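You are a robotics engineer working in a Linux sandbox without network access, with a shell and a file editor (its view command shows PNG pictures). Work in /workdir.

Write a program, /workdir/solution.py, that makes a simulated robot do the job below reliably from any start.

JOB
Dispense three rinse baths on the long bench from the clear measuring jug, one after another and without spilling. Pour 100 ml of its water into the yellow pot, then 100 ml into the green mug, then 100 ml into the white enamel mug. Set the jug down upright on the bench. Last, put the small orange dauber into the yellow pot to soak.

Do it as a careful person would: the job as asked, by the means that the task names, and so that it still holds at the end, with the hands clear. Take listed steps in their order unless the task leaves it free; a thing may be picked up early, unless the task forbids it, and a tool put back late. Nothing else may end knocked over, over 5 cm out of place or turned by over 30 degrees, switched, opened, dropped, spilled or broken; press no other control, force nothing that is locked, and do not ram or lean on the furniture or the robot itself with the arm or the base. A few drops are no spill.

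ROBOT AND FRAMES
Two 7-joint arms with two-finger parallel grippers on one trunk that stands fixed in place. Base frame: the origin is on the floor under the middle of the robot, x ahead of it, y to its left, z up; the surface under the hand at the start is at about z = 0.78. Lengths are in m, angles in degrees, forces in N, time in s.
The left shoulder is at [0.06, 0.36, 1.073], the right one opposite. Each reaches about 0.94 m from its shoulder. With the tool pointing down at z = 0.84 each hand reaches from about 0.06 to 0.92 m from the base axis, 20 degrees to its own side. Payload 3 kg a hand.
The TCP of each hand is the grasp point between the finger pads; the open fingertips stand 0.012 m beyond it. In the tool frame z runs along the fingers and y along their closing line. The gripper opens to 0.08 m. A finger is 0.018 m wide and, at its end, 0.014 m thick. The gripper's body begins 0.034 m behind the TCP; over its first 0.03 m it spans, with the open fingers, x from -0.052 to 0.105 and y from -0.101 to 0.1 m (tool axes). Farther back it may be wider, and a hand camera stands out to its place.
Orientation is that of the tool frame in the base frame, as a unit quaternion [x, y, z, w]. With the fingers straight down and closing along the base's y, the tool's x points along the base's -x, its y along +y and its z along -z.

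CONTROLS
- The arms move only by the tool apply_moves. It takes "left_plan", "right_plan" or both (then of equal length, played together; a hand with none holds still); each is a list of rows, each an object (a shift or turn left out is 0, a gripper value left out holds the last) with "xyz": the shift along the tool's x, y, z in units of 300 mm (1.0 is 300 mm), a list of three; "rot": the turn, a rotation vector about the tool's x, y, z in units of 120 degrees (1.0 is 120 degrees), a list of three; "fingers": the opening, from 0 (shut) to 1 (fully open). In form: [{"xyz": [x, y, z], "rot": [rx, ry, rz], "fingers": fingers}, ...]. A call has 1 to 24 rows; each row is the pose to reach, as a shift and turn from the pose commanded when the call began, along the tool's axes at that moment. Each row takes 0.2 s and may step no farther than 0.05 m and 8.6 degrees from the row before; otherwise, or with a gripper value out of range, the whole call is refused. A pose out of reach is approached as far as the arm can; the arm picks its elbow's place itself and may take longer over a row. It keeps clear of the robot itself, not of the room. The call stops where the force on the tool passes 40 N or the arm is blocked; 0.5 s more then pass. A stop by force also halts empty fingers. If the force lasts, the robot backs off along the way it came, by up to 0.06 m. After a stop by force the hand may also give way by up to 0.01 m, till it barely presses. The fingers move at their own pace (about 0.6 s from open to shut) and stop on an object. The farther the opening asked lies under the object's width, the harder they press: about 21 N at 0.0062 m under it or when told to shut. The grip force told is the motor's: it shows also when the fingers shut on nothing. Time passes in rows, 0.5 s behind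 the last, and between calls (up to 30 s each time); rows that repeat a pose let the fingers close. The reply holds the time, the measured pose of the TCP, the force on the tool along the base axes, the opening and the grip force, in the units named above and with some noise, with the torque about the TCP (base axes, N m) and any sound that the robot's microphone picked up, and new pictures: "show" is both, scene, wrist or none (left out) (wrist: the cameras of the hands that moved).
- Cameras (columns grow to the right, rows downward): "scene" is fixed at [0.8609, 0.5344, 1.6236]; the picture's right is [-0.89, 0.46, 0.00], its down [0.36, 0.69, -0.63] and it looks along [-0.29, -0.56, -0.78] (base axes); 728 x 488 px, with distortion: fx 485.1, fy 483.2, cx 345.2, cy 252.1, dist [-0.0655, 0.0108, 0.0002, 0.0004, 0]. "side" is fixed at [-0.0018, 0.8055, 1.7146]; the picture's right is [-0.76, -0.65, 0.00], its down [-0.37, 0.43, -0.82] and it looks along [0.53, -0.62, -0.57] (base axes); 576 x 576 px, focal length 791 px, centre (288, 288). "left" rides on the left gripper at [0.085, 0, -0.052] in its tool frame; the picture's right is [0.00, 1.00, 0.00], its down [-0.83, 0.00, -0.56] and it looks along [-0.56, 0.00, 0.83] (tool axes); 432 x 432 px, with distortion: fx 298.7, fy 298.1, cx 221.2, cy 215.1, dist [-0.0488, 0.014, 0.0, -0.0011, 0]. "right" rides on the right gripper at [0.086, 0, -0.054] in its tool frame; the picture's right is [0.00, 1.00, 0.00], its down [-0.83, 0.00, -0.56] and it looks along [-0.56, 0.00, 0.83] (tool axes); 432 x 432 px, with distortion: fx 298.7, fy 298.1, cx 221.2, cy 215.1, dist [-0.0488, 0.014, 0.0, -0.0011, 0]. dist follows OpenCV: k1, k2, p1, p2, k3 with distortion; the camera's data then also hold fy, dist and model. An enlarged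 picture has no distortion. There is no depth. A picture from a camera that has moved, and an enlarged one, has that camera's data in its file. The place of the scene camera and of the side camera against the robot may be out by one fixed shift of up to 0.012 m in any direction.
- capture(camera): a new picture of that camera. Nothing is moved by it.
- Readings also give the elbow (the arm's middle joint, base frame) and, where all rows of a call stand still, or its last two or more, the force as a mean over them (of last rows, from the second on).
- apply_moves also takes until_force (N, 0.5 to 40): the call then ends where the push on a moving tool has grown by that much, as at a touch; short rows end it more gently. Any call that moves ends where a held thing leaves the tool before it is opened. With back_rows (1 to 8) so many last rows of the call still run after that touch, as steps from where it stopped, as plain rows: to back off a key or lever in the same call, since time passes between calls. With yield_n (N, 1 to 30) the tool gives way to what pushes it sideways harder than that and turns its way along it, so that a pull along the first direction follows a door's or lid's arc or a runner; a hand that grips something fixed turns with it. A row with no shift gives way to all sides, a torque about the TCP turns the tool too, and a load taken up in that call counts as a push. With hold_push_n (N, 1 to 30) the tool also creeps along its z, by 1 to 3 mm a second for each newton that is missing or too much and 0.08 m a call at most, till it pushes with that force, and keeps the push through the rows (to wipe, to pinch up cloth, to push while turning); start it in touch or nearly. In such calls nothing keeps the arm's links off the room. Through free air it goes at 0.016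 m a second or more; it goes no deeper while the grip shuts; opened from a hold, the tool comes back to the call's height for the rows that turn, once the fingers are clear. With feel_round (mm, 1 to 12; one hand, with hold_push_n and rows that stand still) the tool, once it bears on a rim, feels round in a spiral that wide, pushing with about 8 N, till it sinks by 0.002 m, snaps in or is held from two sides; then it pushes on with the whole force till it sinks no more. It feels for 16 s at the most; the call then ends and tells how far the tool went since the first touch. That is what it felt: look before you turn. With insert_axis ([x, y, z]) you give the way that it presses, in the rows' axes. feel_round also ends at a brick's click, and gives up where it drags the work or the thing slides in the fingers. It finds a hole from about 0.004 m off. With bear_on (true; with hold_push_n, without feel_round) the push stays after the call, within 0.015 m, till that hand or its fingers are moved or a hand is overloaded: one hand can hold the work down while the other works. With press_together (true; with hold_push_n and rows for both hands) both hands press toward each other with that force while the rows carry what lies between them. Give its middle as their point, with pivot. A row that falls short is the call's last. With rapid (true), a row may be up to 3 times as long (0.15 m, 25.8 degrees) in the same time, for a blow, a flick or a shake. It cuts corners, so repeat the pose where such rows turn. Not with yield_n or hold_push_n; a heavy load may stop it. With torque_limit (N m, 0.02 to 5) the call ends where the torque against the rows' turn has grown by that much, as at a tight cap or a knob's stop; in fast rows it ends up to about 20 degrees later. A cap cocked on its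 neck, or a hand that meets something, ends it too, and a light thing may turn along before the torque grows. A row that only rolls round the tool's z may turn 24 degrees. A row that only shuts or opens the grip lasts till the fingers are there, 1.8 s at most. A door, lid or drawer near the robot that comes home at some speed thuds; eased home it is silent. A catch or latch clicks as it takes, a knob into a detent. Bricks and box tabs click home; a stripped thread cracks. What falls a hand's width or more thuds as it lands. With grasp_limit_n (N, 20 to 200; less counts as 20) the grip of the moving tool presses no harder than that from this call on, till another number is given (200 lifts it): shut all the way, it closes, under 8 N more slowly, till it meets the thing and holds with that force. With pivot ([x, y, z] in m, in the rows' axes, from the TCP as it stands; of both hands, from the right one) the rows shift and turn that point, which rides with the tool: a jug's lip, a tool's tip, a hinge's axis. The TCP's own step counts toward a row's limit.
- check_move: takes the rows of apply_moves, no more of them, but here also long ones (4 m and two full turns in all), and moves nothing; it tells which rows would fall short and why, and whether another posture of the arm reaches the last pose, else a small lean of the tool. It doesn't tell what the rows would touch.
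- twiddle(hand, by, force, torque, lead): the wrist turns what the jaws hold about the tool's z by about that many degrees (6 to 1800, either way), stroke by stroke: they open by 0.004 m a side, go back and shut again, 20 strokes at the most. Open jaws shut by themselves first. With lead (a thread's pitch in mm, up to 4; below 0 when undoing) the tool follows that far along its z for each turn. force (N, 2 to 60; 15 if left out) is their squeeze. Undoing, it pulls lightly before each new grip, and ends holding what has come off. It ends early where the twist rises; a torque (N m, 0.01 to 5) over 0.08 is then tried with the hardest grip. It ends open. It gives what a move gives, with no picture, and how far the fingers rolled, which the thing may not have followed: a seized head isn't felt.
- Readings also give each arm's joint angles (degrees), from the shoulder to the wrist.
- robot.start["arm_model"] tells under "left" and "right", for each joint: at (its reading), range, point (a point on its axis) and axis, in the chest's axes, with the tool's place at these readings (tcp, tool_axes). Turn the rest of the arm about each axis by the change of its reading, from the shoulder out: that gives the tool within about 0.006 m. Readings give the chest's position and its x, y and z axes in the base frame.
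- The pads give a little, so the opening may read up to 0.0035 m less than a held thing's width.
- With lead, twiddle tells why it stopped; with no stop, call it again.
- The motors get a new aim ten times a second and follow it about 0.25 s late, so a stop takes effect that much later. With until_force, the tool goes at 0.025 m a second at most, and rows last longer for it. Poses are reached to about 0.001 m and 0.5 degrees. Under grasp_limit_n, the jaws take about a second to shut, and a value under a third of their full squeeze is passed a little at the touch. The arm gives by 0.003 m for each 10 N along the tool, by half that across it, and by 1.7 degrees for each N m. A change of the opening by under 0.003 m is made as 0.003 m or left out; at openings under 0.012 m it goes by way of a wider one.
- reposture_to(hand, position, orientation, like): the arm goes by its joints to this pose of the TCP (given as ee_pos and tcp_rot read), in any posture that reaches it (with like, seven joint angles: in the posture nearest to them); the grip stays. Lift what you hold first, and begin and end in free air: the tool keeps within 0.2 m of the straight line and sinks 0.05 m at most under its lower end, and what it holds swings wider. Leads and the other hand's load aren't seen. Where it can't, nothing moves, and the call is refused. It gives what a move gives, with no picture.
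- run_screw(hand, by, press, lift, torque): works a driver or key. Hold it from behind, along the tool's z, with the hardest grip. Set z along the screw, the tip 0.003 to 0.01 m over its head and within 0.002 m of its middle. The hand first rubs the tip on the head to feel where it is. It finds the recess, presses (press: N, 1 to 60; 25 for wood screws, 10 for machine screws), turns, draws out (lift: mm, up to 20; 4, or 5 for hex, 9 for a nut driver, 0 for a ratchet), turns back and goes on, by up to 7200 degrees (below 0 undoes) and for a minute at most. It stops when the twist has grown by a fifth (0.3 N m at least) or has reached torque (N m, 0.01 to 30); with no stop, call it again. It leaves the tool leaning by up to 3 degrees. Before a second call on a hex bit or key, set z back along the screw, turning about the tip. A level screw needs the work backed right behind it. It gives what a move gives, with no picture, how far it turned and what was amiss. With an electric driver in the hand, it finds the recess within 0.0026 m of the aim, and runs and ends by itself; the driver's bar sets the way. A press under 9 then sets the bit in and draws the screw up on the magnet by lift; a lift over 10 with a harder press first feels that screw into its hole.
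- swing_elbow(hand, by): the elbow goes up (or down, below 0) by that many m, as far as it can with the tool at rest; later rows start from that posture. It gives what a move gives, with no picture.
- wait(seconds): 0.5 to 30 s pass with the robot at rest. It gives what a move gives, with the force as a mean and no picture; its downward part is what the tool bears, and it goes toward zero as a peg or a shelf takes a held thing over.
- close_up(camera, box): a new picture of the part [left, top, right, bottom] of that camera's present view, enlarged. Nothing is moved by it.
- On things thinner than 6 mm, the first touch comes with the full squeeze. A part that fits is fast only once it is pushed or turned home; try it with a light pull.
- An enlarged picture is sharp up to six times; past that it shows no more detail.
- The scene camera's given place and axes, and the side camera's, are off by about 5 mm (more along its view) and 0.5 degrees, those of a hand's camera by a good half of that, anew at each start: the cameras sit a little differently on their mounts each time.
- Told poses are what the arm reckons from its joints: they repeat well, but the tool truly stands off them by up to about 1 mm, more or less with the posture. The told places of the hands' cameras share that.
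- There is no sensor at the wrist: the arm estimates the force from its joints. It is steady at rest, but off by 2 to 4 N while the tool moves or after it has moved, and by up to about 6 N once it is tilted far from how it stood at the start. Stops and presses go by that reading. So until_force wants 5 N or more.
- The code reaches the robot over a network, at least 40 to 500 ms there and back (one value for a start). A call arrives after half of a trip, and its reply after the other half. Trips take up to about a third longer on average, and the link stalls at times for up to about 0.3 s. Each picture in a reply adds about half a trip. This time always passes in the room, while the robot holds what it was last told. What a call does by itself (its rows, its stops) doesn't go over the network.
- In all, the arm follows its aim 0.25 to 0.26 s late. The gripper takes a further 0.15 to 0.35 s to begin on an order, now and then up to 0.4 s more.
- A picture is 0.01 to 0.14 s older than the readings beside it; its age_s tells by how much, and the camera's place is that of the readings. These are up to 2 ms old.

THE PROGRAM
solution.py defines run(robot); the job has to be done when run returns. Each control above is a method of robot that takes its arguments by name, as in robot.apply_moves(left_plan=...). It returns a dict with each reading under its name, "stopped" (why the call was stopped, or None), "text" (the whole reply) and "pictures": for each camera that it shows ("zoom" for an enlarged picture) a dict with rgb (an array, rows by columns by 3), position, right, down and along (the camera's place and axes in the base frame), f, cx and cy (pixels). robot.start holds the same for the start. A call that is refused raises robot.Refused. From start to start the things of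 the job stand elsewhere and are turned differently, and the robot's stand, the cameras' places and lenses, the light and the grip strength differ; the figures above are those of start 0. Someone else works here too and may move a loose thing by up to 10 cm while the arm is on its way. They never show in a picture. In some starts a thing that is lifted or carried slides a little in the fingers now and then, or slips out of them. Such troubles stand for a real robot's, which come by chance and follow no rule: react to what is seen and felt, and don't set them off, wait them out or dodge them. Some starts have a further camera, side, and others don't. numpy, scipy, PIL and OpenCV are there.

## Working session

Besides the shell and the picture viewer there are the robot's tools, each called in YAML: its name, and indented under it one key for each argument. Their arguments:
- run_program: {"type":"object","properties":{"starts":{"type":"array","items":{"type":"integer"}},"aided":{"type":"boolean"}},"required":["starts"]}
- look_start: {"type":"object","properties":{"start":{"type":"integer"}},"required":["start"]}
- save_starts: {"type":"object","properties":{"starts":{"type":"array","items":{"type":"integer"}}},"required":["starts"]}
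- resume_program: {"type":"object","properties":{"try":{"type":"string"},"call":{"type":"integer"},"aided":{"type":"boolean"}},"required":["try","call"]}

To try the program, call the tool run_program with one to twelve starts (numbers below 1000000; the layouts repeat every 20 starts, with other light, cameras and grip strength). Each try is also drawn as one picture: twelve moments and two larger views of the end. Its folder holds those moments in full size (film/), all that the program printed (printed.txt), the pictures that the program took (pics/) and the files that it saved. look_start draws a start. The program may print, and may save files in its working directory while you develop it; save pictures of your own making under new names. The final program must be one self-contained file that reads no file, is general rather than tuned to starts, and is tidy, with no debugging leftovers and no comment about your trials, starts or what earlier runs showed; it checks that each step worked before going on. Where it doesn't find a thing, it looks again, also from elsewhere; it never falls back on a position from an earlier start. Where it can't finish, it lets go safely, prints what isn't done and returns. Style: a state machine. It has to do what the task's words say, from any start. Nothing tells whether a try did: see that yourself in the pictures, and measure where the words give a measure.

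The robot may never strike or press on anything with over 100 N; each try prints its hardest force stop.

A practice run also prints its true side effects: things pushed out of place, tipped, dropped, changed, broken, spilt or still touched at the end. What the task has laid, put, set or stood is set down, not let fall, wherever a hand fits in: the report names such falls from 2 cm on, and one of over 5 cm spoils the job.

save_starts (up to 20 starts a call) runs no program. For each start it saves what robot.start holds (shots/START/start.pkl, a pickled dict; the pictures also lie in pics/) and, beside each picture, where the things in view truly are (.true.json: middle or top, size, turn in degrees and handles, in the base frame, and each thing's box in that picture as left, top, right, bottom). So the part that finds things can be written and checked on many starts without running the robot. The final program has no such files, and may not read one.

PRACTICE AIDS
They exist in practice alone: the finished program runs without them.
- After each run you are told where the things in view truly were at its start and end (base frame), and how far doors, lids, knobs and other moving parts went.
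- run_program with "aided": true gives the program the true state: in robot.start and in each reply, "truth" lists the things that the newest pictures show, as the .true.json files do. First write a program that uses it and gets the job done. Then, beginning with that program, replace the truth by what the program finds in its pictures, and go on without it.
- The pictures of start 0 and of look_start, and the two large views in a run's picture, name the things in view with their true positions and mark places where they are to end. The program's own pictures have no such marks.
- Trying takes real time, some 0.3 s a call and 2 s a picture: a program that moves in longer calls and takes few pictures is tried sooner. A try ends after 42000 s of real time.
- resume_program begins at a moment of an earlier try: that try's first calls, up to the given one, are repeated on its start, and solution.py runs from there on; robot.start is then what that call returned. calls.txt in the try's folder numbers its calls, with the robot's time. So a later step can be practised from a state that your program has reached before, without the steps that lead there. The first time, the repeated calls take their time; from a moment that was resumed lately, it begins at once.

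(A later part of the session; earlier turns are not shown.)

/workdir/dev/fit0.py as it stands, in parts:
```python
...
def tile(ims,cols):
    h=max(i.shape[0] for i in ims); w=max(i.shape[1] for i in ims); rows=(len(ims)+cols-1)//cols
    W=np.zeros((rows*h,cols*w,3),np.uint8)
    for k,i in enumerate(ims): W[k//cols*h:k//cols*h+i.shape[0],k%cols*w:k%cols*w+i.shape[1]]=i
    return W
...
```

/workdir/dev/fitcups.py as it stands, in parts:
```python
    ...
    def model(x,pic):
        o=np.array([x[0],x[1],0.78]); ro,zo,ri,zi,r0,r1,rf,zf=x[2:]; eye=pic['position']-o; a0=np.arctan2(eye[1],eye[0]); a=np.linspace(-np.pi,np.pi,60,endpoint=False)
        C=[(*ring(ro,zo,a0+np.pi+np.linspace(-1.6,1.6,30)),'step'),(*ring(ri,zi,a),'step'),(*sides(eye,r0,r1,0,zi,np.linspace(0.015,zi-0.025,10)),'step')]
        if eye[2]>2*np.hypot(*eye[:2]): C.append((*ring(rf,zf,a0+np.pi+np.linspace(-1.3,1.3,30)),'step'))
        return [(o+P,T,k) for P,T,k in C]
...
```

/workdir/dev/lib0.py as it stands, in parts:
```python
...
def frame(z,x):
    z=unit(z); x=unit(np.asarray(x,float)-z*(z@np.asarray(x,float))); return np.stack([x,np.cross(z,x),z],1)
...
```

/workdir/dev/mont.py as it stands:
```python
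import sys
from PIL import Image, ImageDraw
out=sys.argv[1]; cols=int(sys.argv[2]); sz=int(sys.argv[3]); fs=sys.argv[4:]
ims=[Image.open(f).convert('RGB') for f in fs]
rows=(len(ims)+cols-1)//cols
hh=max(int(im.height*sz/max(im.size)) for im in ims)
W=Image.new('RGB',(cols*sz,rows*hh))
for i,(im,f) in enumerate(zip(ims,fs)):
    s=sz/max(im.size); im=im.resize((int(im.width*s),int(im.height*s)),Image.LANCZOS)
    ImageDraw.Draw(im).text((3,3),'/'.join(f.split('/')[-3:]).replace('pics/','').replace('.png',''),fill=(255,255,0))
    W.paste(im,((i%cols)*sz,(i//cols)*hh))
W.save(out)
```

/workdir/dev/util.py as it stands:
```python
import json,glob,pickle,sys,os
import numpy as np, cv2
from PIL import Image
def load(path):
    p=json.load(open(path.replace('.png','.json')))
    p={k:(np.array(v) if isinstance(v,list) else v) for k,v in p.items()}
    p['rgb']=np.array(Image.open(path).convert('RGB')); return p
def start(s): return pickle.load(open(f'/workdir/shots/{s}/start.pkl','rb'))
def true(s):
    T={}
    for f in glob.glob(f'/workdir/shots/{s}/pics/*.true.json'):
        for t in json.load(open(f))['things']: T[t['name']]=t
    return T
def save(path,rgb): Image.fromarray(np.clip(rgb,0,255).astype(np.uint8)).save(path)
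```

View /workdir/dev/m.png

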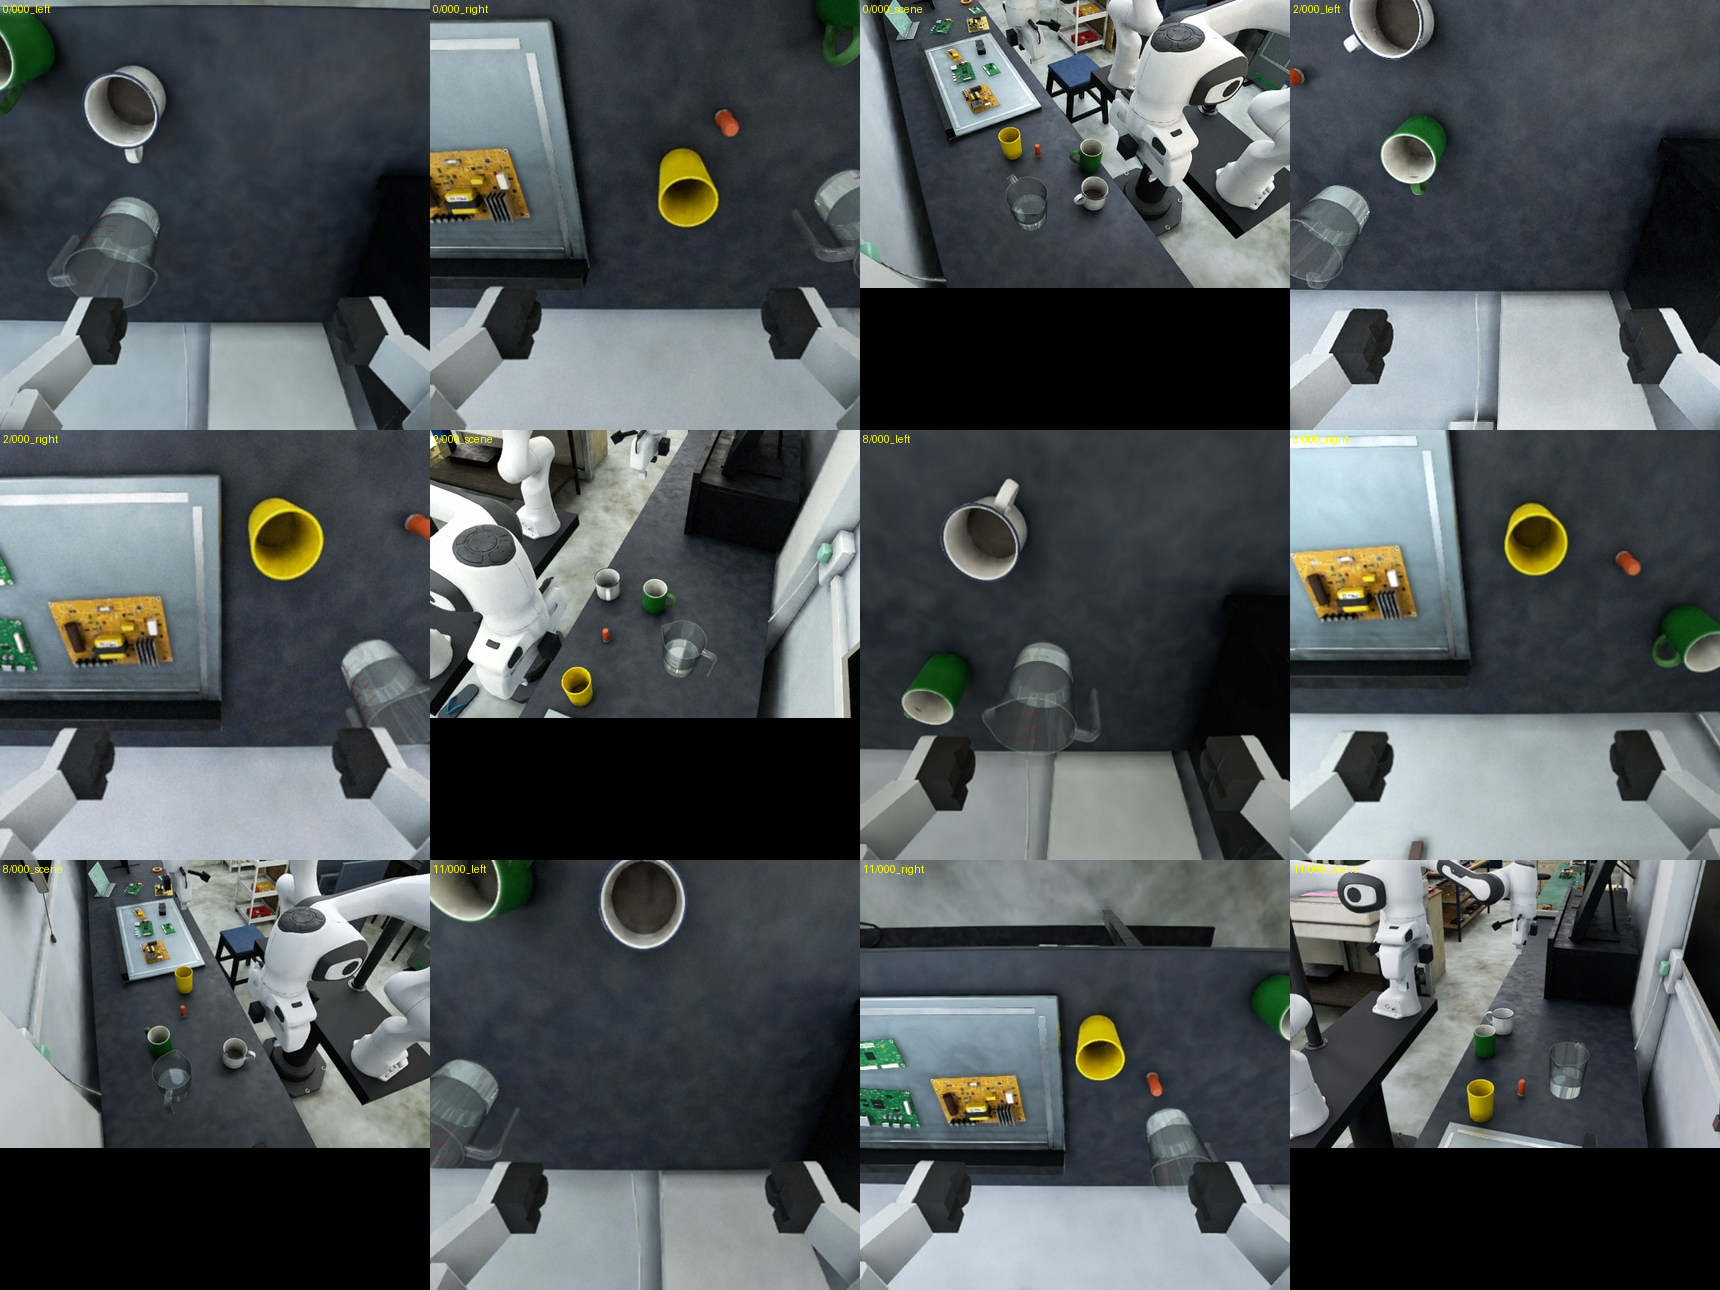

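```bash
cd /workdir; python3 dev/mont.py dev/m.png 4 430 runs/006_start0/pics/{010_left,015_left,019_left,058_left,063_left,022_zoom,044_zoom,064_right}.png; cat runs/006_start0/printed.txt | cut -c1-330; cat runs/006_start0/calls.txt | cut -c1-150 | head -70
```

```text
ee_pos=[0.4854, -0.1731, 1.0073] force=[-0.7, -0.5, -0.9] ft_torque=[-0.15, 0.0, -0.01] opening=0.0799 grip_force=0.0 joint angles=[52.3, -17.5, -33.4, 151.1, 43.0, 29.8, -92.4]
ee_pos=[0.7783, 0.0523, 0.8967] force=[0.0, -0.5, -0.1] ft_torque=[-0.12, -0.04, 0.1] opening=0.0799 grip_force=0.0 joint angles=[19.9, 56.4, 5.9, 57.0, -5.3, 66.9, 35.3] ([0.768, 0.113, 0.852], -80.0, 0, [0.78, 0.925], [[0.781, 0.033, 0.86]])
F=[0.18, -0.83, -0.58] T=[-0.05, -0.06, 0.07] o=0.0485 g=21.4 ([0.767, 0.113, 0.852], -80.0, 0, [0.78, 0.925], [[0.781, 0.034, 0.86]])
0.01 F=[0.1, -1.2, -5.9] T=[-0.39, -0.13, 0.05] o=0.0479 g=20.2 ([0.768, 0.111, 0.857], -80.0, 3, [0.779, 0.934], [[0.782, 0.033, 0.868]])
0.03 F=[1.8, -2.3, -6.9] T=[-0.22, 0.1, 0.01] o=0.0479 g=20.2 ([0.769, 0.112, 0.879], -80.0, 3, [0.802, 0.956], [[0.783, 0.033, 0.89]])
0.12 F=[0.3, 0.0, -6.3] T=[-0.35, -0.09, -0.02] o=0.0479 g=19.9 ([0.768, 0.111, 0.969], -80.0, 3, [0.892, 1.046], [[0.782, 0.033, 0.98]])
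ee_pos=[0.6725, -0.0163, 1.0188] force=[0.5, -1.9, -4.4] ft_torque=[0.0, -0.37, -0.01] opening=0.0479 grip_force=20.3 joint angles=[33.5, 33.5, -2.5, 78.2, 1.4, 68.2, 105.4] ([0.615, 0.0, 0.971], -16.0, 3, [0.894, 1.047], [[0.692, -0.021, 0.982]])
ee_pos=[0.6248, -0.0023, 0.98] force=[5.6, 0.8, 4.9] ft_torque=[-0.01, 0.38, -0.24] opening=0.0482 grip_force=20.3 joint angles=[76.1, 25.4, -42.8, 125.0, 6.8, -2.2, 110.0] ([0.611, 0.002, 0.905], -15.0, 43, [0.792, 1.017], [[0.662, -0.013, 0.965]])
46 F=[0.47, 0.5, -4.69] T=[0.1, -0.18, -0.05] o=0.0479 g=20.5 ([0.61, 0.001, 0.908], -15.0, 48, [0.795, 1.021], [[0.657, -0.012, 0.972]]) []
48 F=[0.47, 1.2, -6.11] T=[-0.04, -0.14, -0.12] o=0.0479 g=20.3 ([0.609, 0.001, 0.912], -15.0, 50, [0.799, 1.025], [[0.654, -0.011, 0.978]]) []
50 F=[1.7, 1.88, -6.09] T=[-0.11, -0.02, -0.07] o=0.0479 g=20.3 ([0.609, 0.001, 0.915], -15.0, 52, [0.802, 1.029], [[0.652, -0.01, 0.983]]) []
52 F=[0.19, 2.54, -6.34] T=[-0.16, -0.17, -0.23] o=0.0479 g=20.4 ([0.608, 0.002, 0.919], -16.0, 54, [0.806, 1.033], [[0.648, -0.009, 0.988]]) []
54 F=[1.99, 1.5, -5.44] T=[-0.13, 0.0, -0.1] o=0.0479 g=20.3 ([0.607, 0.002, 0.923], -16.0, 56, [0.81, 1.036], [[0.645, -0.009, 0.994]]) []
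56 F=[1.24, 1.11, -4.67] T=[-0.06, -0.04, -0.06] o=0.0479 g=20.0 ([0.607, 0.002, 0.928], -16.0, 58, [0.815, 1.04], [[0.642, -0.008, 1.0]]) []
58 F=[1.98, 1.8, -4.86] T=[0.0, -0.03, -0.22] o=0.0479 g=20.1 ([0.606, 0.002, 0.931], -16.0, 60, [0.819, 1.042], [[0.638, -0.007, 1.004]]) []
60 F=[0.94, 0.84, -5.1] T=[0.02, -0.12, -0.12] o=0.0479 g=19.8 ([0.604, 0.003, 0.935], -15.0, 62, [0.824, 1.046], [[0.634, -0.005, 1.009]]) []
62 F=[0.45, 1.39, -4.43] T=[-0.1, -0.09, -0.29] o=0.0479 g=20.7 ([0.603, 0.003, 0.938], -16.0, 64, [0.828, 1.048], [[0.631, -0.005, 1.014]]) []
64 F=[1.23, 2.45, -4.24] T=[-0.01, -0.02, -0.16] o=0.0479 g=19.9 ([0.601, 0.003, 0.942], -16.0, 66, [0.833, 1.051], [[0.626, -0.004, 1.018]]) []
{'measuring jug': {'name': 'measuring jug', 'centre': [0.601, 0.003, 0.942], 'size': [0.173, 0.12, 0.145], 'yaw': -16.0, 'tilt': 66, 'foot_top_z': [0.833, 1.051], 'handles': [[0.626, -0.004, 1.018]]}, 'yellow pot': {'name': 'yellow pot', 'centre': [0.719, -0.147, 0.83], 'size': [0.076, 0.074, 0.1], 'yaw': 74.0, 'tilt': 0, 'foot_
ee_pos=[0.6734, -0.0163, 1.0186] force=[-0.6, -0.4, -1.9] ft_torque=[-0.15, -0.31, 0.09] opening=0.0479 grip_force=20.1 joint angles=[58.8, 39.6, -38.5, 77.2, 24.8, 71.5, 94.1] ([0.615, 0.0, 0.971], -15.0, 2, [0.895, 1.048], [[0.692, -0.021, 0.982]])
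1 1.6 s apply_moves
2 4.5 s apply_moves
3 6.5 s apply_moves
4 7.6 s apply_moves
5 9.6 s apply_moves
6 11.2 s apply_moves
7 12.8 s wait
8 12.9 s capture
9 13.8 s apply_moves
10 15.2 s apply_moves
11 19.5 s apply_moves
12 19.6 s capture
13 25.0 s apply_moves
14 25.9 s apply_moves
15 30.5 s apply_moves
16 33.5 s apply_moves
17 33.6 s close_up
18 36.1 s wait
19 37.7 s apply_moves
20 37.8 s close_up
21 40.3 s wait
22 41.7 s apply_moves
23 41.8 s close_up
24 44.4 s wait
25 45.7 s apply_moves
26 45.8 s close_up
27 48.4 s wait
28 49.8 s apply_moves
29 49.9 s close_up
30 52.5 s wait
31 54.0 s apply_moves
32 54.0 s close_up
33 56.6 s wait
34 58.2 s apply_moves
35 58.2 s close_up
36 60.8 s wait
37 62.2 s apply_moves
38 62.2 s close_up
39 64.8 s wait
40 66.4 s apply_moves
41 66.4 s close_up
42 69.1 s wait
43 70.7 s apply_moves
44 70.7 s close_up
45 73.3 s wait
46 73.3 s capture
47 73.4 s capture
48 79.0 s apply_moves
49 81.6 s wait
50 81.7 s capture
51 81.7 s capture
```

View /workdir/dev/m.png

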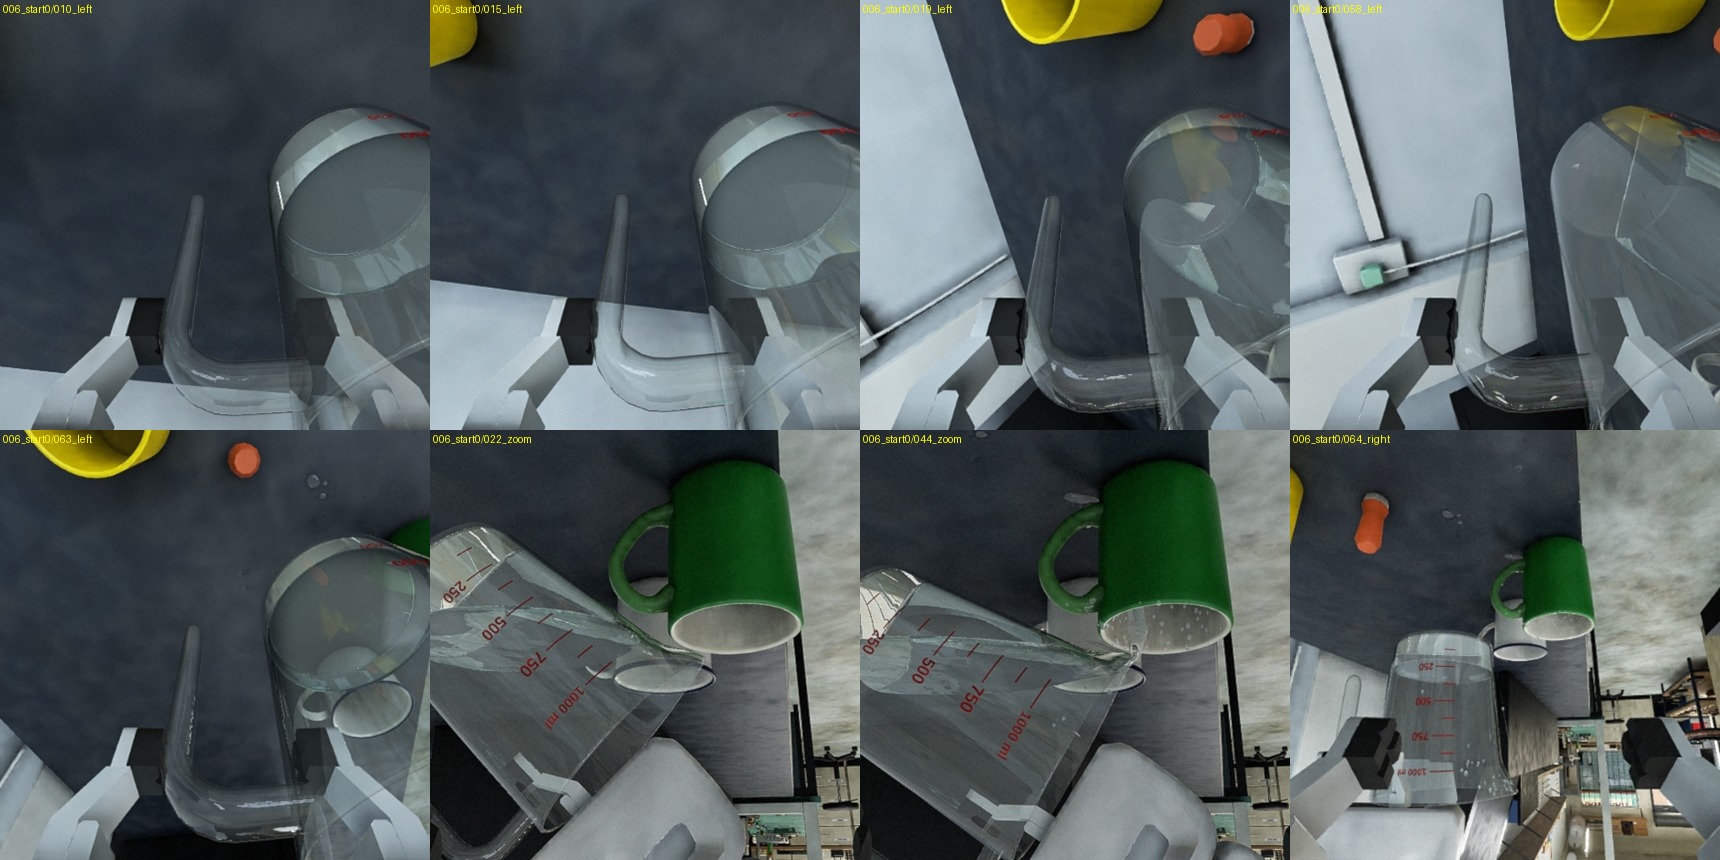

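```bash
cd /workdir; cat dev/e6.py; python3 - <<'E'
import pickle,numpy as np
L=pickle.load(open('runs/008_start12/ctl.pkl','rb'))
print(len(L))
for side,q0,poses,qe,short,tag in L[:70]: print(side,tag,len(poses),np.round(q0).astype(int),np.round(qe).astype(int),short)
st=pickle.load(open('shots/12/start.pkl','rb'))
print(st['arm_model']['left']); print(st.keys())
E
```

```text
def run(robot):
    A={'left':Arm(robot,'left'),'right':Arm(robot,'right')}
    log=[]
    lip=np.array([0.070,0,0.1445])
    def pose(th,az,lipw,flip):
        Rw=Rot.from_euler('ZY',[az,th],degrees=True).as_matrix()
        return lipw+Rw@(np.array([-0.078,0,0.117])-lip),Rw@frame(-UP,[0,flip,0])
    def seg(side,poses,tag):
        a=A[side]; q0=a.last[side+'_joint angles']; t0=a.last['clock']
        chk=robot.check_move(**{side+'_plan':a.rows(poses)})['text']
        rep=a.play(poses); print(tag,rep[side+'_joint angles'],rep[side+'_elbow'],round(rep['clock']-t0,1),chk[:200] if 'short' in chk else '')
        log.append((side,q0,poses,rep[side+'_joint angles'],'short' in chk,tag)); return 'short' not in chk
    for side,other,cases in (('left','right',[((0.6,-0.15),140,1),((0.6,-0.15),100,-1),((0.5,0.1),180,1),((0.55,0.15),250,-1),((0.55,0.15),60,-1),((0.5,0.0),200,-1)]),):
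        rep=A[other].go([0.35,-0.55,1.25])
        home=(np.array([0.55,0.2,1.2]),frame(-UP,[-1,0,0]))
        for xy,az,flip in cases:
            a=A[side]
            t=time.time(); rep=robot.reposture_to(hand=side,position=home[0].tolist(),orientation=Rot.from_matrix(home[1]).as_quat().tolist(),like=[10,-10,5,115,0,72,15]); a.last=rep; a.sync(rep); print('home',brief(rep,side),rep['clock'],extra(rep))
            lw=np.array([*xy,1.0])
            p,R=pose(0,az,lw+0.12*UP,flip)
            path=a.line(p,R,0.03,6)
            if not all(seg(side,path[i:i+8],'go') for i in range(0,len(path),8)): continue
            ths=np.arange(4,81,4); path=[pose(t,az,lw+0.12*UP*max(0,1-t/50),flip) for t in ths]
            ok=all(seg(side,path[i:i+5],f'az{az} th{ths[i+4]}') for i in range(0,20,5))
            if ok: all(seg(side,path[::-1][i:i+10],'back') for i in (0,10))
            else: a.go(a.p+0.1*UP)
    pickle.dump(log,open('ctl.pkl','wb'))
31
left go 8 [ 10  -8   8 109   1  79  17] [22 23 15 76 -6 81 60] False
left go 8 [22 23 15 76 -6 81 60] [ 35  55  11  26  -9 100  74] True
left go 8 [ 14  -9   4 109   0  79  18] [ 21   5  10  97  -1  78 -16] False
left go 8 [ 21   5  10  97  -1  78 -16] [ 26  25  18  75  -7  81 -51] False
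left go 8 [ 26  25  18  75  -7  81 -51] [ 39  56  19  26 -16  99 -81] True
left go 8 [ 15  -9   2 110   0  79  18] [ 16   3   6 104   0  73  67] False
left go 8 [ 16   3   6 104   0  73  67] [ 17  16   8  94  -2  70 116] False
left az180 th20 5 [ 17  16   8  94  -2  70 116] [ 57   8 -33 112  -6  44 119] False
left az180 th40 5 [ 57   8 -33 112  -6  44 119] [114  19 -90 128   2  16 119] False
left az180 th60 5 [114  19 -90 128   2  16 119] [123  34 -96 141  12  -8 120] False
left az180 th80 5 [123  34 -96 141  12  -8 120] [126  49 -92 149  28 -27 120] False
left back 10 [126  49 -92 149  28 -27 120] [115  32 -90 129  33  14  97] False
left back 10 [115  32 -90 129  33  14  97] [ 81  31 -70  96  30  71  96] False
left go 5 [ 11  -9   7 109   1  79  17] [  7  -1   0 117   0  64 -13] False
left az250 th20 5 [  7  -1   0 117   0  64 -13] [  9  -3   4 119 -22  63   4] False
left az250 th40 5 [  9  -3   4 119 -22  63   4] [ 12  -2   9 121 -43  69  20] False
left az250 th60 5 [ 12  -2   9 121 -43  69  20] [ 17   2  14 119 -59  84  32] False
left az250 th80 5 [ 17   2  14 119 -59  84  32] [ 24   9  18 115 -72 103  38] False
left back 10 [ 24   9  18 115 -72 103  38] [ 13  -1  10 121 -47  71  23] False
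left back 10 [ 13  -1  10 121 -47  71  23] [  7  -2   2 118  -4  63 -10] False
left go 8 [ 11  -9   7 109   1  79  17] [ 10  -9  13 114   2  74  69] False
left go 8 [ 10  -9  13 114   2  74  69] [-13 -10  42 117   7  70 118] False
left go 8 [-13 -10  42 117   7  70 118] [-83 -99  53 111  85 128 119] True
left go 8 [ 11  -8   7 109   1  79  17] [ 15   9  11  99  -2  72 -20] False
left go 4 [ 15   9  11  99  -2  72 -20] [ 16  19  14  91  -4  71 -39] False
left az200 th20 5 [ 16  19  14  91  -4  71 -39] [ 20  12  12 104 -22  54 -27] False
left az200 th40 5 [ 20  12  12 104 -22  54 -27] [ 26   7  10 114 -49  45  -4] False
left az200 th60 5 [ 26   7  10 114 -49  45  -4] [ 30   2  11 121 -76  52  20] False
left az200 th80 5 [ 30   2  11 121 -76  52  20] [ 35   0  15 126 -93  68  35] False
left back 10 [ 35   0  15 126 -93  68  35] [ 26   6  10 116 -56  46   2] False
left back 10 [ 26   6  10 116 -56  46   2] [ 17  17  14  94  -7  67 -38] False
{'at': [10.96, -16.0, 8.25, 126.41, 2.43, 69.53, 18.08], 'range': [[-164.0, 164.0], [-99.0, 99.0], [-164.0, 164.0], [6.0, 174.0], [-164.0, 164.0], [-33.0, 179.0], [-209.0, 119.0]], 'point': [[0.06, 0.36, 0.0], [0.06, 0.36, 0.0], [-0.0255, 0.3766, 0.3038], [0.0493, 0.35, 0.3263], [0.4176, 0.2263, 0.2686], [0.4176, 0.2263, 0.2686], [0.5011, 0.1991, 0.1615]], 'axis': [[0.0, 0.0, -1.0], [0.1902, 0.9817, 0.0], [0.2706, -0.0524, -0.9613], [0.3237, 0.9454, 0.0395], [-0.8903, 0.2901, 0.3511], [0.3098, 0.9508, -0.0002], [0.0015, -0.0003, 1.0]], 'slides': [False, False, False, False, False, False, False], 'tcp': [0.501, 0.1991, 0.0615], 'tool_axes': [[-1.0, -0.0005, 0.0015], [-0.0005, 1.0, 0.0003], [-0.0015, 0.0003, -1.0]]}
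dict_keys(['stopped', 'text', 'clock', 'left_ee_pos', 'left_tcp_rot', 'left_force', 'left_ft_torque', 'left_opening', 'left_grip_force', 'left_joint angles', 'left_elbow', 'right_ee_pos', 'right_tcp_rot', 'right_force', 'right_ft_torque', 'right_opening', 'right_grip_force', 'right_joint angles', 'right_elbow', 'chest position', 'chest axes', 'pictures', 'arm_model'])
```

```bash
mkdir -p /workdir/src; cd /workdir; cat > src/s1_geometry.py <<'E'
"""Pour three 100 ml rinse baths from the measuring jug, set the jug down and soak the dauber.

The things are found by fitting their outlines to the camera pictures. The jug is held from above,
across handle and wall. A dose is set by how far the jug is tipped, and checked by its water level.
Lengths are in m, volumes in ml and angles in degrees; poses are 4 x 4 matrices in the base frame.
"""
import itertools
from dataclasses import dataclass, field

import cv2
import numpy as np
from scipy.ndimage import gaussian_filter1d, maximum_filter
from scipy.spatial.transform import Rotation

BENCH_Z = 0.78
BENCH_DEPTH = 0.60
SIDES = {'left': 1, 'right': -1}
UP = np.array([0.0, 0.0, 1.0])


class Failure(Exception):
    """The job cannot go on."""


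# ---------------------------------------------------------------- geometry

def shift(x=0.0, y=0.0, z=0.0):
    pose = np.eye(4)
    pose[:3, 3] = x, y, z
    return pose


def turn(x=0.0, y=0.0, z=0.0):
    """The turn by a rotation vector."""
    pose = np.eye(4)
    pose[:3, :3] = Rotation.from_rotvec([x, y, z], degrees=True).as_matrix()
    return pose


def nudge(six):
    """A shift (the first three numbers) and a turn (the last three) as one pose."""
    return shift(*six[:3]) @ turn(*six[3:6])


def framed(origin, x, y, z):
    pose = shift(*origin)
    pose[:3, :3] = Rotation.from_matrix(np.stack([x, y, z], 1)).as_matrix()
    return pose


def inverse(pose):
    return np.linalg.inv(pose)


def carried(pose, points):
    """Points given in the frame of a pose (or of a stack of poses), in the outer frame."""
    return points @ np.swapaxes(pose[..., :3, :3], -1, -2) + pose[..., None, :3, 3]


def rotation_vector(pose):
    return Rotation.from_matrix(pose[..., :3, :3]).as_rotvec(degrees=True)


def heading(pose):
    """The compass direction of a pose's x axis."""
    return np.degrees(np.arctan2(pose[..., 1, 0], pose[..., 0, 0]))


def tilt(pose):
    """The angle between a pose's z axis and the vertical."""
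    return np.degrees(np.arccos(np.clip(pose[..., 2, 2], -1, 1)))


def wrapped(angle):
    return (angle + 180) % 360 - 180


def unit(vector):
    return vector / np.linalg.norm(vector, axis=-1, keepdims=True)


def ring(radius, height, angles):
    """Points round the z axis; the arguments broadcast."""
    angles = np.radians(angles)
    return np.stack(np.broadcast_arrays(radius * np.cos(angles), radius * np.sin(angles), height), -1).reshape(-1, 3)


def lattice(xs, ys, zs):
    return np.array(list(itertools.product(xs, ys, zs)), float)


def standing(x, y, yaw=0.0, height=0.0):
    """The pose of an upright thing, that high over the bench."""
    return shift(x, y, BENCH_Z + height) @ turn(z=yaw)


FINGERS_DOWN = turn(y=180)
E
cat > dev/ctlfit.py <<'E'
import sys,pickle; sys.path.insert(0,'/workdir/src')
from s1_geometry import *
from scipy.optimize import minimize
st=pickle.load(open('/workdir/shots/12/start.pkl','rb'))
class Chain:
    def __init__(s,model,chest):
        s.zero=np.radians(model['at']); s.limits=np.radians(model['range']); s.points=np.array(model['point'])+chest; s.axes=unit(np.array(model['axis']))
        s.tool=framed(np.array(model['tcp'])+chest,*np.array(model['tool_axes'])); s.cross=np.cross(np.eye(3)[None],s.axes[:,None])
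    def forward(s,q):
        n=len(q); link=np.tile(np.eye(4),(n,1,1)); P=np.empty((n,7,3)); A=np.empty((n,7,3))
        for i in range(7):
            P[:,i]=link[:,:3,:3]@s.points[i]+link[:,:3,3]; A[:,i]=link[:,:3,:3]@s.axes[i]
            d=(q[:,i]-s.zero[i])[:,None,None]; J=np.tile(np.eye(4),(n,1,1)); J[:,:3,:3]+=np.sin(d)*s.cross[i]+(1-np.cos(d))*(s.cross[i]@s.cross[i]); J[:,:3,3]=s.points[i]-J[:,:3,:3]@s.points[i]; link=link@J
        return link@s.tool,P,A
K=Chain(st['arm_model']['left'],np.array(st['chest position']))
L=pickle.load(open('/workdir/runs/008_start12/ctl.pkl','rb'))
L=[l for l in L if not l[4] and max(l[1][6],l[3][6])<117]
def T(p,R): t=np.eye(4); t[:3,:3]=R; t[:3,3]=p; return t
def sim(par):
    w=np.exp(np.r_[par[:6],0]); g=par[6]; rest=np.radians([15,-10,5,115,0,72,15]); gw=np.array([par[7],0,1,0,par[8],0,par[9]]); err=[]
    for side,q0,poses,qe,sh,tag in L:
        q=np.radians(q0)[None]
        for p,R in poses:
            for k in range(2):
                t,P,A=K.forward(q); e=np.r_[p-t[0,:3,3],Rotation.from_matrix(R@t[0,:3,:3].T).as_rotvec()]
                J=np.vstack([np.cross(A[0],t[0,:3,3]-P[0]).T,A[0].T]); Jp=(J*w).T@np.linalg.inv((J*w)@J.T+1e-6*np.eye(6))
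                q=q+Jp@e+(np.eye(7)-Jp@J)@(g*gw*(rest-q[0]))
        err.append(np.degrees(q[0])-qe)
    return np.array(err)
for g in (0,0.01,0.02,0.04,0.08):
    e=sim(np.r_[np.zeros(6),g,0,0,0]); print(g,np.round(np.sqrt((e**2).mean(0)),1))
    e=sim(np.r_[np.zeros(6),g,1,1,1]); print(g,'all',np.round(np.sqrt((e**2).mean(0)),1))
r=minimize(lambda p:(sim(p)**2).mean()+0.05*(p[:6]**2).sum(),np.r_[np.zeros(6),0.02,0,0,0],method='Powell',options=dict(maxfev=600)); print(np.round(r.x,3)); print(np.round(sim(r.x),1))
E
time python3 dev/ctlfit.py
```

```text
0 [0.7 0.2 0.8 0.2 0.3 0.3 0.3]
0 all [0.7 0.2 0.8 0.2 0.3 0.3 0.3]
0.01 [0.9 0.4 1.  0.2 0.5 0.4 0.4]
0.01 all [0.9 0.3 1.  0.2 0.5 0.4 0.4]
0.02 [1.2 0.7 1.5 0.3 0.8 0.5 0.5]
0.02 all [1.1 0.6 1.4 0.3 0.7 0.5 0.5]
0.04 [1.9 1.2 2.5 0.3 1.6 0.7 0.9]
0.04 all [1.7 1.1 2.3 0.3 1.4 0.6 0.8]
0.08 [3.5 2.2 4.7 0.3 2.9 1.  1.7]
0.08 all [3.  2.  4.1 0.3 2.6 1.  1.5]
[-0.166  0.029 -0.143  0.029 -0.165  0.046  0.003  1.278 -1.54  -1.438]
[[-0.6  0.1  0.6 -0.1 -0.4  0.2 -0.1]
 [ 0.  -0.2 -0.1  0.3 -0.  -0.4  0.2]
 [ 0.4  0.  -0.7 -0.   0.2 -0.3  0.2]
 [ 0.2 -0.1 -0.2  0.2 -0.1 -0.2 -0.4]
 [ 2.6 -0.2 -3.   0.3  0.9 -0.4 -1. ]
 [ 0.2 -0.4  0.1  0.4 -0.2 -0.8 -0.2]
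 [ 0.  -0.1 -0.1 -0.   0.   0.   0.1]
 [ 0.1 -0.1 -0.3  0.1  0.1 -0.  -0.4]
 [ 0.2 -0.  -0.2  0.  -0.1 -0.2  0.2]
 [-0.1  0.   0.  -0.1 -0.1  0.1  0.1]
 [-0.4 -0.2  0.3  0.   0.1 -0.2 -0.2]
 [ 0.1  0.1 -0.1  0.1 -0.2 -0.1  0.2]
 [ 0.3 -0.  -0.4 -0.1 -0.2  0.2  0.3]
 [ 0.8  0.1 -0.7 -0.2 -0.3  0.2  0.2]
 [ 0.3  0.1 -0.2  0.  -0.3 -0.1  0.3]
 [ 0.5  0.1 -0.4 -0.2 -0.1 -0.1  0. ]
 [ 0.4  0.2 -0.2 -0.3 -0.4  0.1 -0. ]
 [ 0.   0.2  0.  -0.2 -0.1  0.4  0.2]
 [-0.1  0.2  0.1 -0.2 -0.1  0.   0.1]
 [-0.1  0.2  0.1 -0.2 -0.1  0.1  0. ]
 [-0.1  0.1  0.1 -0.1  0.2 -0.2 -0.4]
 [ 0.4  0.4 -0.3 -0.7 -0.2  0.6  0.2]]
real	0m46.533s
user	0m45.692s
sys	0m0.143s
```

```bash
cd /workdir; cat > src/s3_view.py <<'E'
from s1_geometry import *  # BUILD-DROP


# ---------------------------------------------------------------- pictures

class View:
    """A picture and the camera that took it; `mount` corrects the camera's told pose."""

    def __init__(self, picture, mount):
        self.rgb = picture['rgb']
        self.told = framed(picture['position'], picture['right'], picture['down'], picture['along'])
        self.pose = self.told @ mount
        self.focal = np.array([picture['f'], picture.get('fy', picture['f'])])
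        self.centre = np.array([picture['cx'], picture['cy']])
        self.distortion = np.zeros(5) if picture.get('dist') is None else picture['dist']
        self.size = np.array(self.rgb.shape[1::-1])
        self.tone = cv2.GaussianBlur(np.log(self.rgb.astype(np.float32) + 25), (0, 0), 0.7)

    @property
    def eye(self):
        return self.pose[:3, 3]

    def pixels(self, points):
        local = (points - self.eye) @ self.pose[:3, :3]
        flat = np.clip(local[..., :2] / np.maximum(local[..., 2:], 1e-3), -1.5, 1.5)
        x, y = flat[..., 0], flat[..., 1]
        k1, k2, p1, p2, k3 = self.distortion
        r2 = x * x + y * y
        radial = 1 + r2 * (k1 + r2 * (k2 + r2 * k3))
        bent = np.stack([x * radial + 2 * p1 * x * y + p2 * (r2 + 2 * x * x),
                         y * radial + 2 * p2 * x * y + p1 * (r2 + 2 * y * y)], -1)
        return bent * self.focal + self.centre

    def shows(self, pixels):
        return ((pixels > 2) & (pixels < self.size - 3)).all(-1)

    def scale(self, point):
        """Pixels for each metre at that point."""
        return self.focal[0] / max((point - self.eye) @ self.pose[:3, 2], 0.02)

    def plan(self, image, xs, ys, height):
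        """An image of this view laid on a level plane (rows along x), and where that is in view."""
        pixels = self.pixels(np.stack(np.broadcast_arrays(xs[:, None], ys, BENCH_Z + height), -1))
        return sampled(image, pixels), self.shows(pixels)


def sampled(image, pixels):
    pixels = pixels.astype(np.float32)
    return cv2.remap(image, pixels[..., 0], pixels[..., 1], cv2.INTER_LINEAR, borderMode=cv2.BORDER_REPLICATE)


def find_bench(views):
    """The x of the bench's near edge: the bench is a dark band between the floor and the wall."""
    xs, ys = np.arange(0.1, 1.3, 0.004), np.arange(-0.3, 0.4, 0.01)
    depth = round(BENCH_DEPTH / 0.004)
    score = 0
    for view in views:
        tone, shown = view.plan(view.tone.mean(2), xs, ys, 0.0)
        rise = np.clip(np.roll(tone, -3, 0) - np.roll(tone, 3, 0), -0.6, 0.6)
        rise = (rise * (np.roll(shown, -3, 0) & np.roll(shown, 3, 0))).mean(1)
        score = score + rise[depth:] - rise[:-depth]
    return xs[np.argmax(gaussian_filter1d(score, 2))]
E
cat > dev/t_bench.py <<'E'
import sys; sys.path[:0]=['/workdir/src','/workdir/dev']
from s3_view import *
from util import *
for s in range(20):
    st=start(s); T=true(s); V={k:View(p,np.eye(4)) for k,p in st['pictures'].items()}
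    print(s,T['long bench top'].get('centre',T['long bench top'].get('top'))[0]-0.2,[round(find_bench([V[k] for k in ks]),3) for ks in (['left','right','scene'],['left'],['right'],['scene'])])
E
python3 dev/t_bench.py; python3 dev/mont.py dev/m.png 3 570 shots/{5,1,11,12,14,6}/pics/000_scene.png shots/{5,1,12}/pics/000_side.png
```

```text
0 0.46 [np.float64(0.504), np.float64(0.456), np.float64(0.452), np.float64(0.508)]
1 0.36000000000000004 [np.float64(0.384), np.float64(0.36), np.float64(0.352), np.float64(0.404)]
2 0.46 [np.float64(0.464), np.float64(0.464), np.float64(0.456), np.float64(0.508)]
3 0.41 [np.float64(0.416), np.float64(0.416), np.float64(0.404), np.float64(0.452)]
4 0.46 [np.float64(0.452), np.float64(0.448), np.float64(0.452), np.float64(0.456)]
5 0.26 [np.float64(0.296), np.float64(0.272), np.float64(0.26), np.float64(0.312)]
6 0.46 [np.float64(0.468), np.float64(0.456), np.float64(0.456), np.float64(0.42)]
7 0.46 [np.float64(0.46), np.float64(0.46), np.float64(0.464), np.float64(0.444)]
8 0.46 [np.float64(0.472), np.float64(0.464), np.float64(0.46), np.float64(0.504)]
9 0.46 [np.float64(0.46), np.float64(0.456), np.float64(0.456), np.float64(0.464)]
10 0.46 [np.float64(0.448), np.float64(0.448), np.float64(0.448), np.float64(0.524)]
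11 0.46 [np.float64(0.46), np.float64(0.46), np.float64(0.464), np.float64(0.2)]
12 0.51 [np.float64(0.512), np.float64(0.5), np.float64(0.52), np.float64(0.2)]
13 0.46 [np.float64(0.452), np.float64(0.46), np.float64(0.448), np.float64(0.192)]
14 0.46 [np.float64(0.488), np.float64(0.46), np.float64(0.46), np.float64(0.512)]
15 0.46 [np.float64(0.52), np.float64(0.46), np.float64(0.452), np.float64(0.524)]
16 0.46 [np.float64(0.46), np.float64(0.468), np.float64(0.444), np.float64(0.2)]
17 0.41 [np.float64(0.404), np.float64(0.412), np.float64(0.412), np.float64(0.476)]
18 0.41 [np.float64(0.408), np.float64(0.4), np.float64(0.416), np.float64(0.46)]
19 0.46 [np.float64(0.456), np.float64(0.46), np.float64(0.452), np.float64(0.188)]
```

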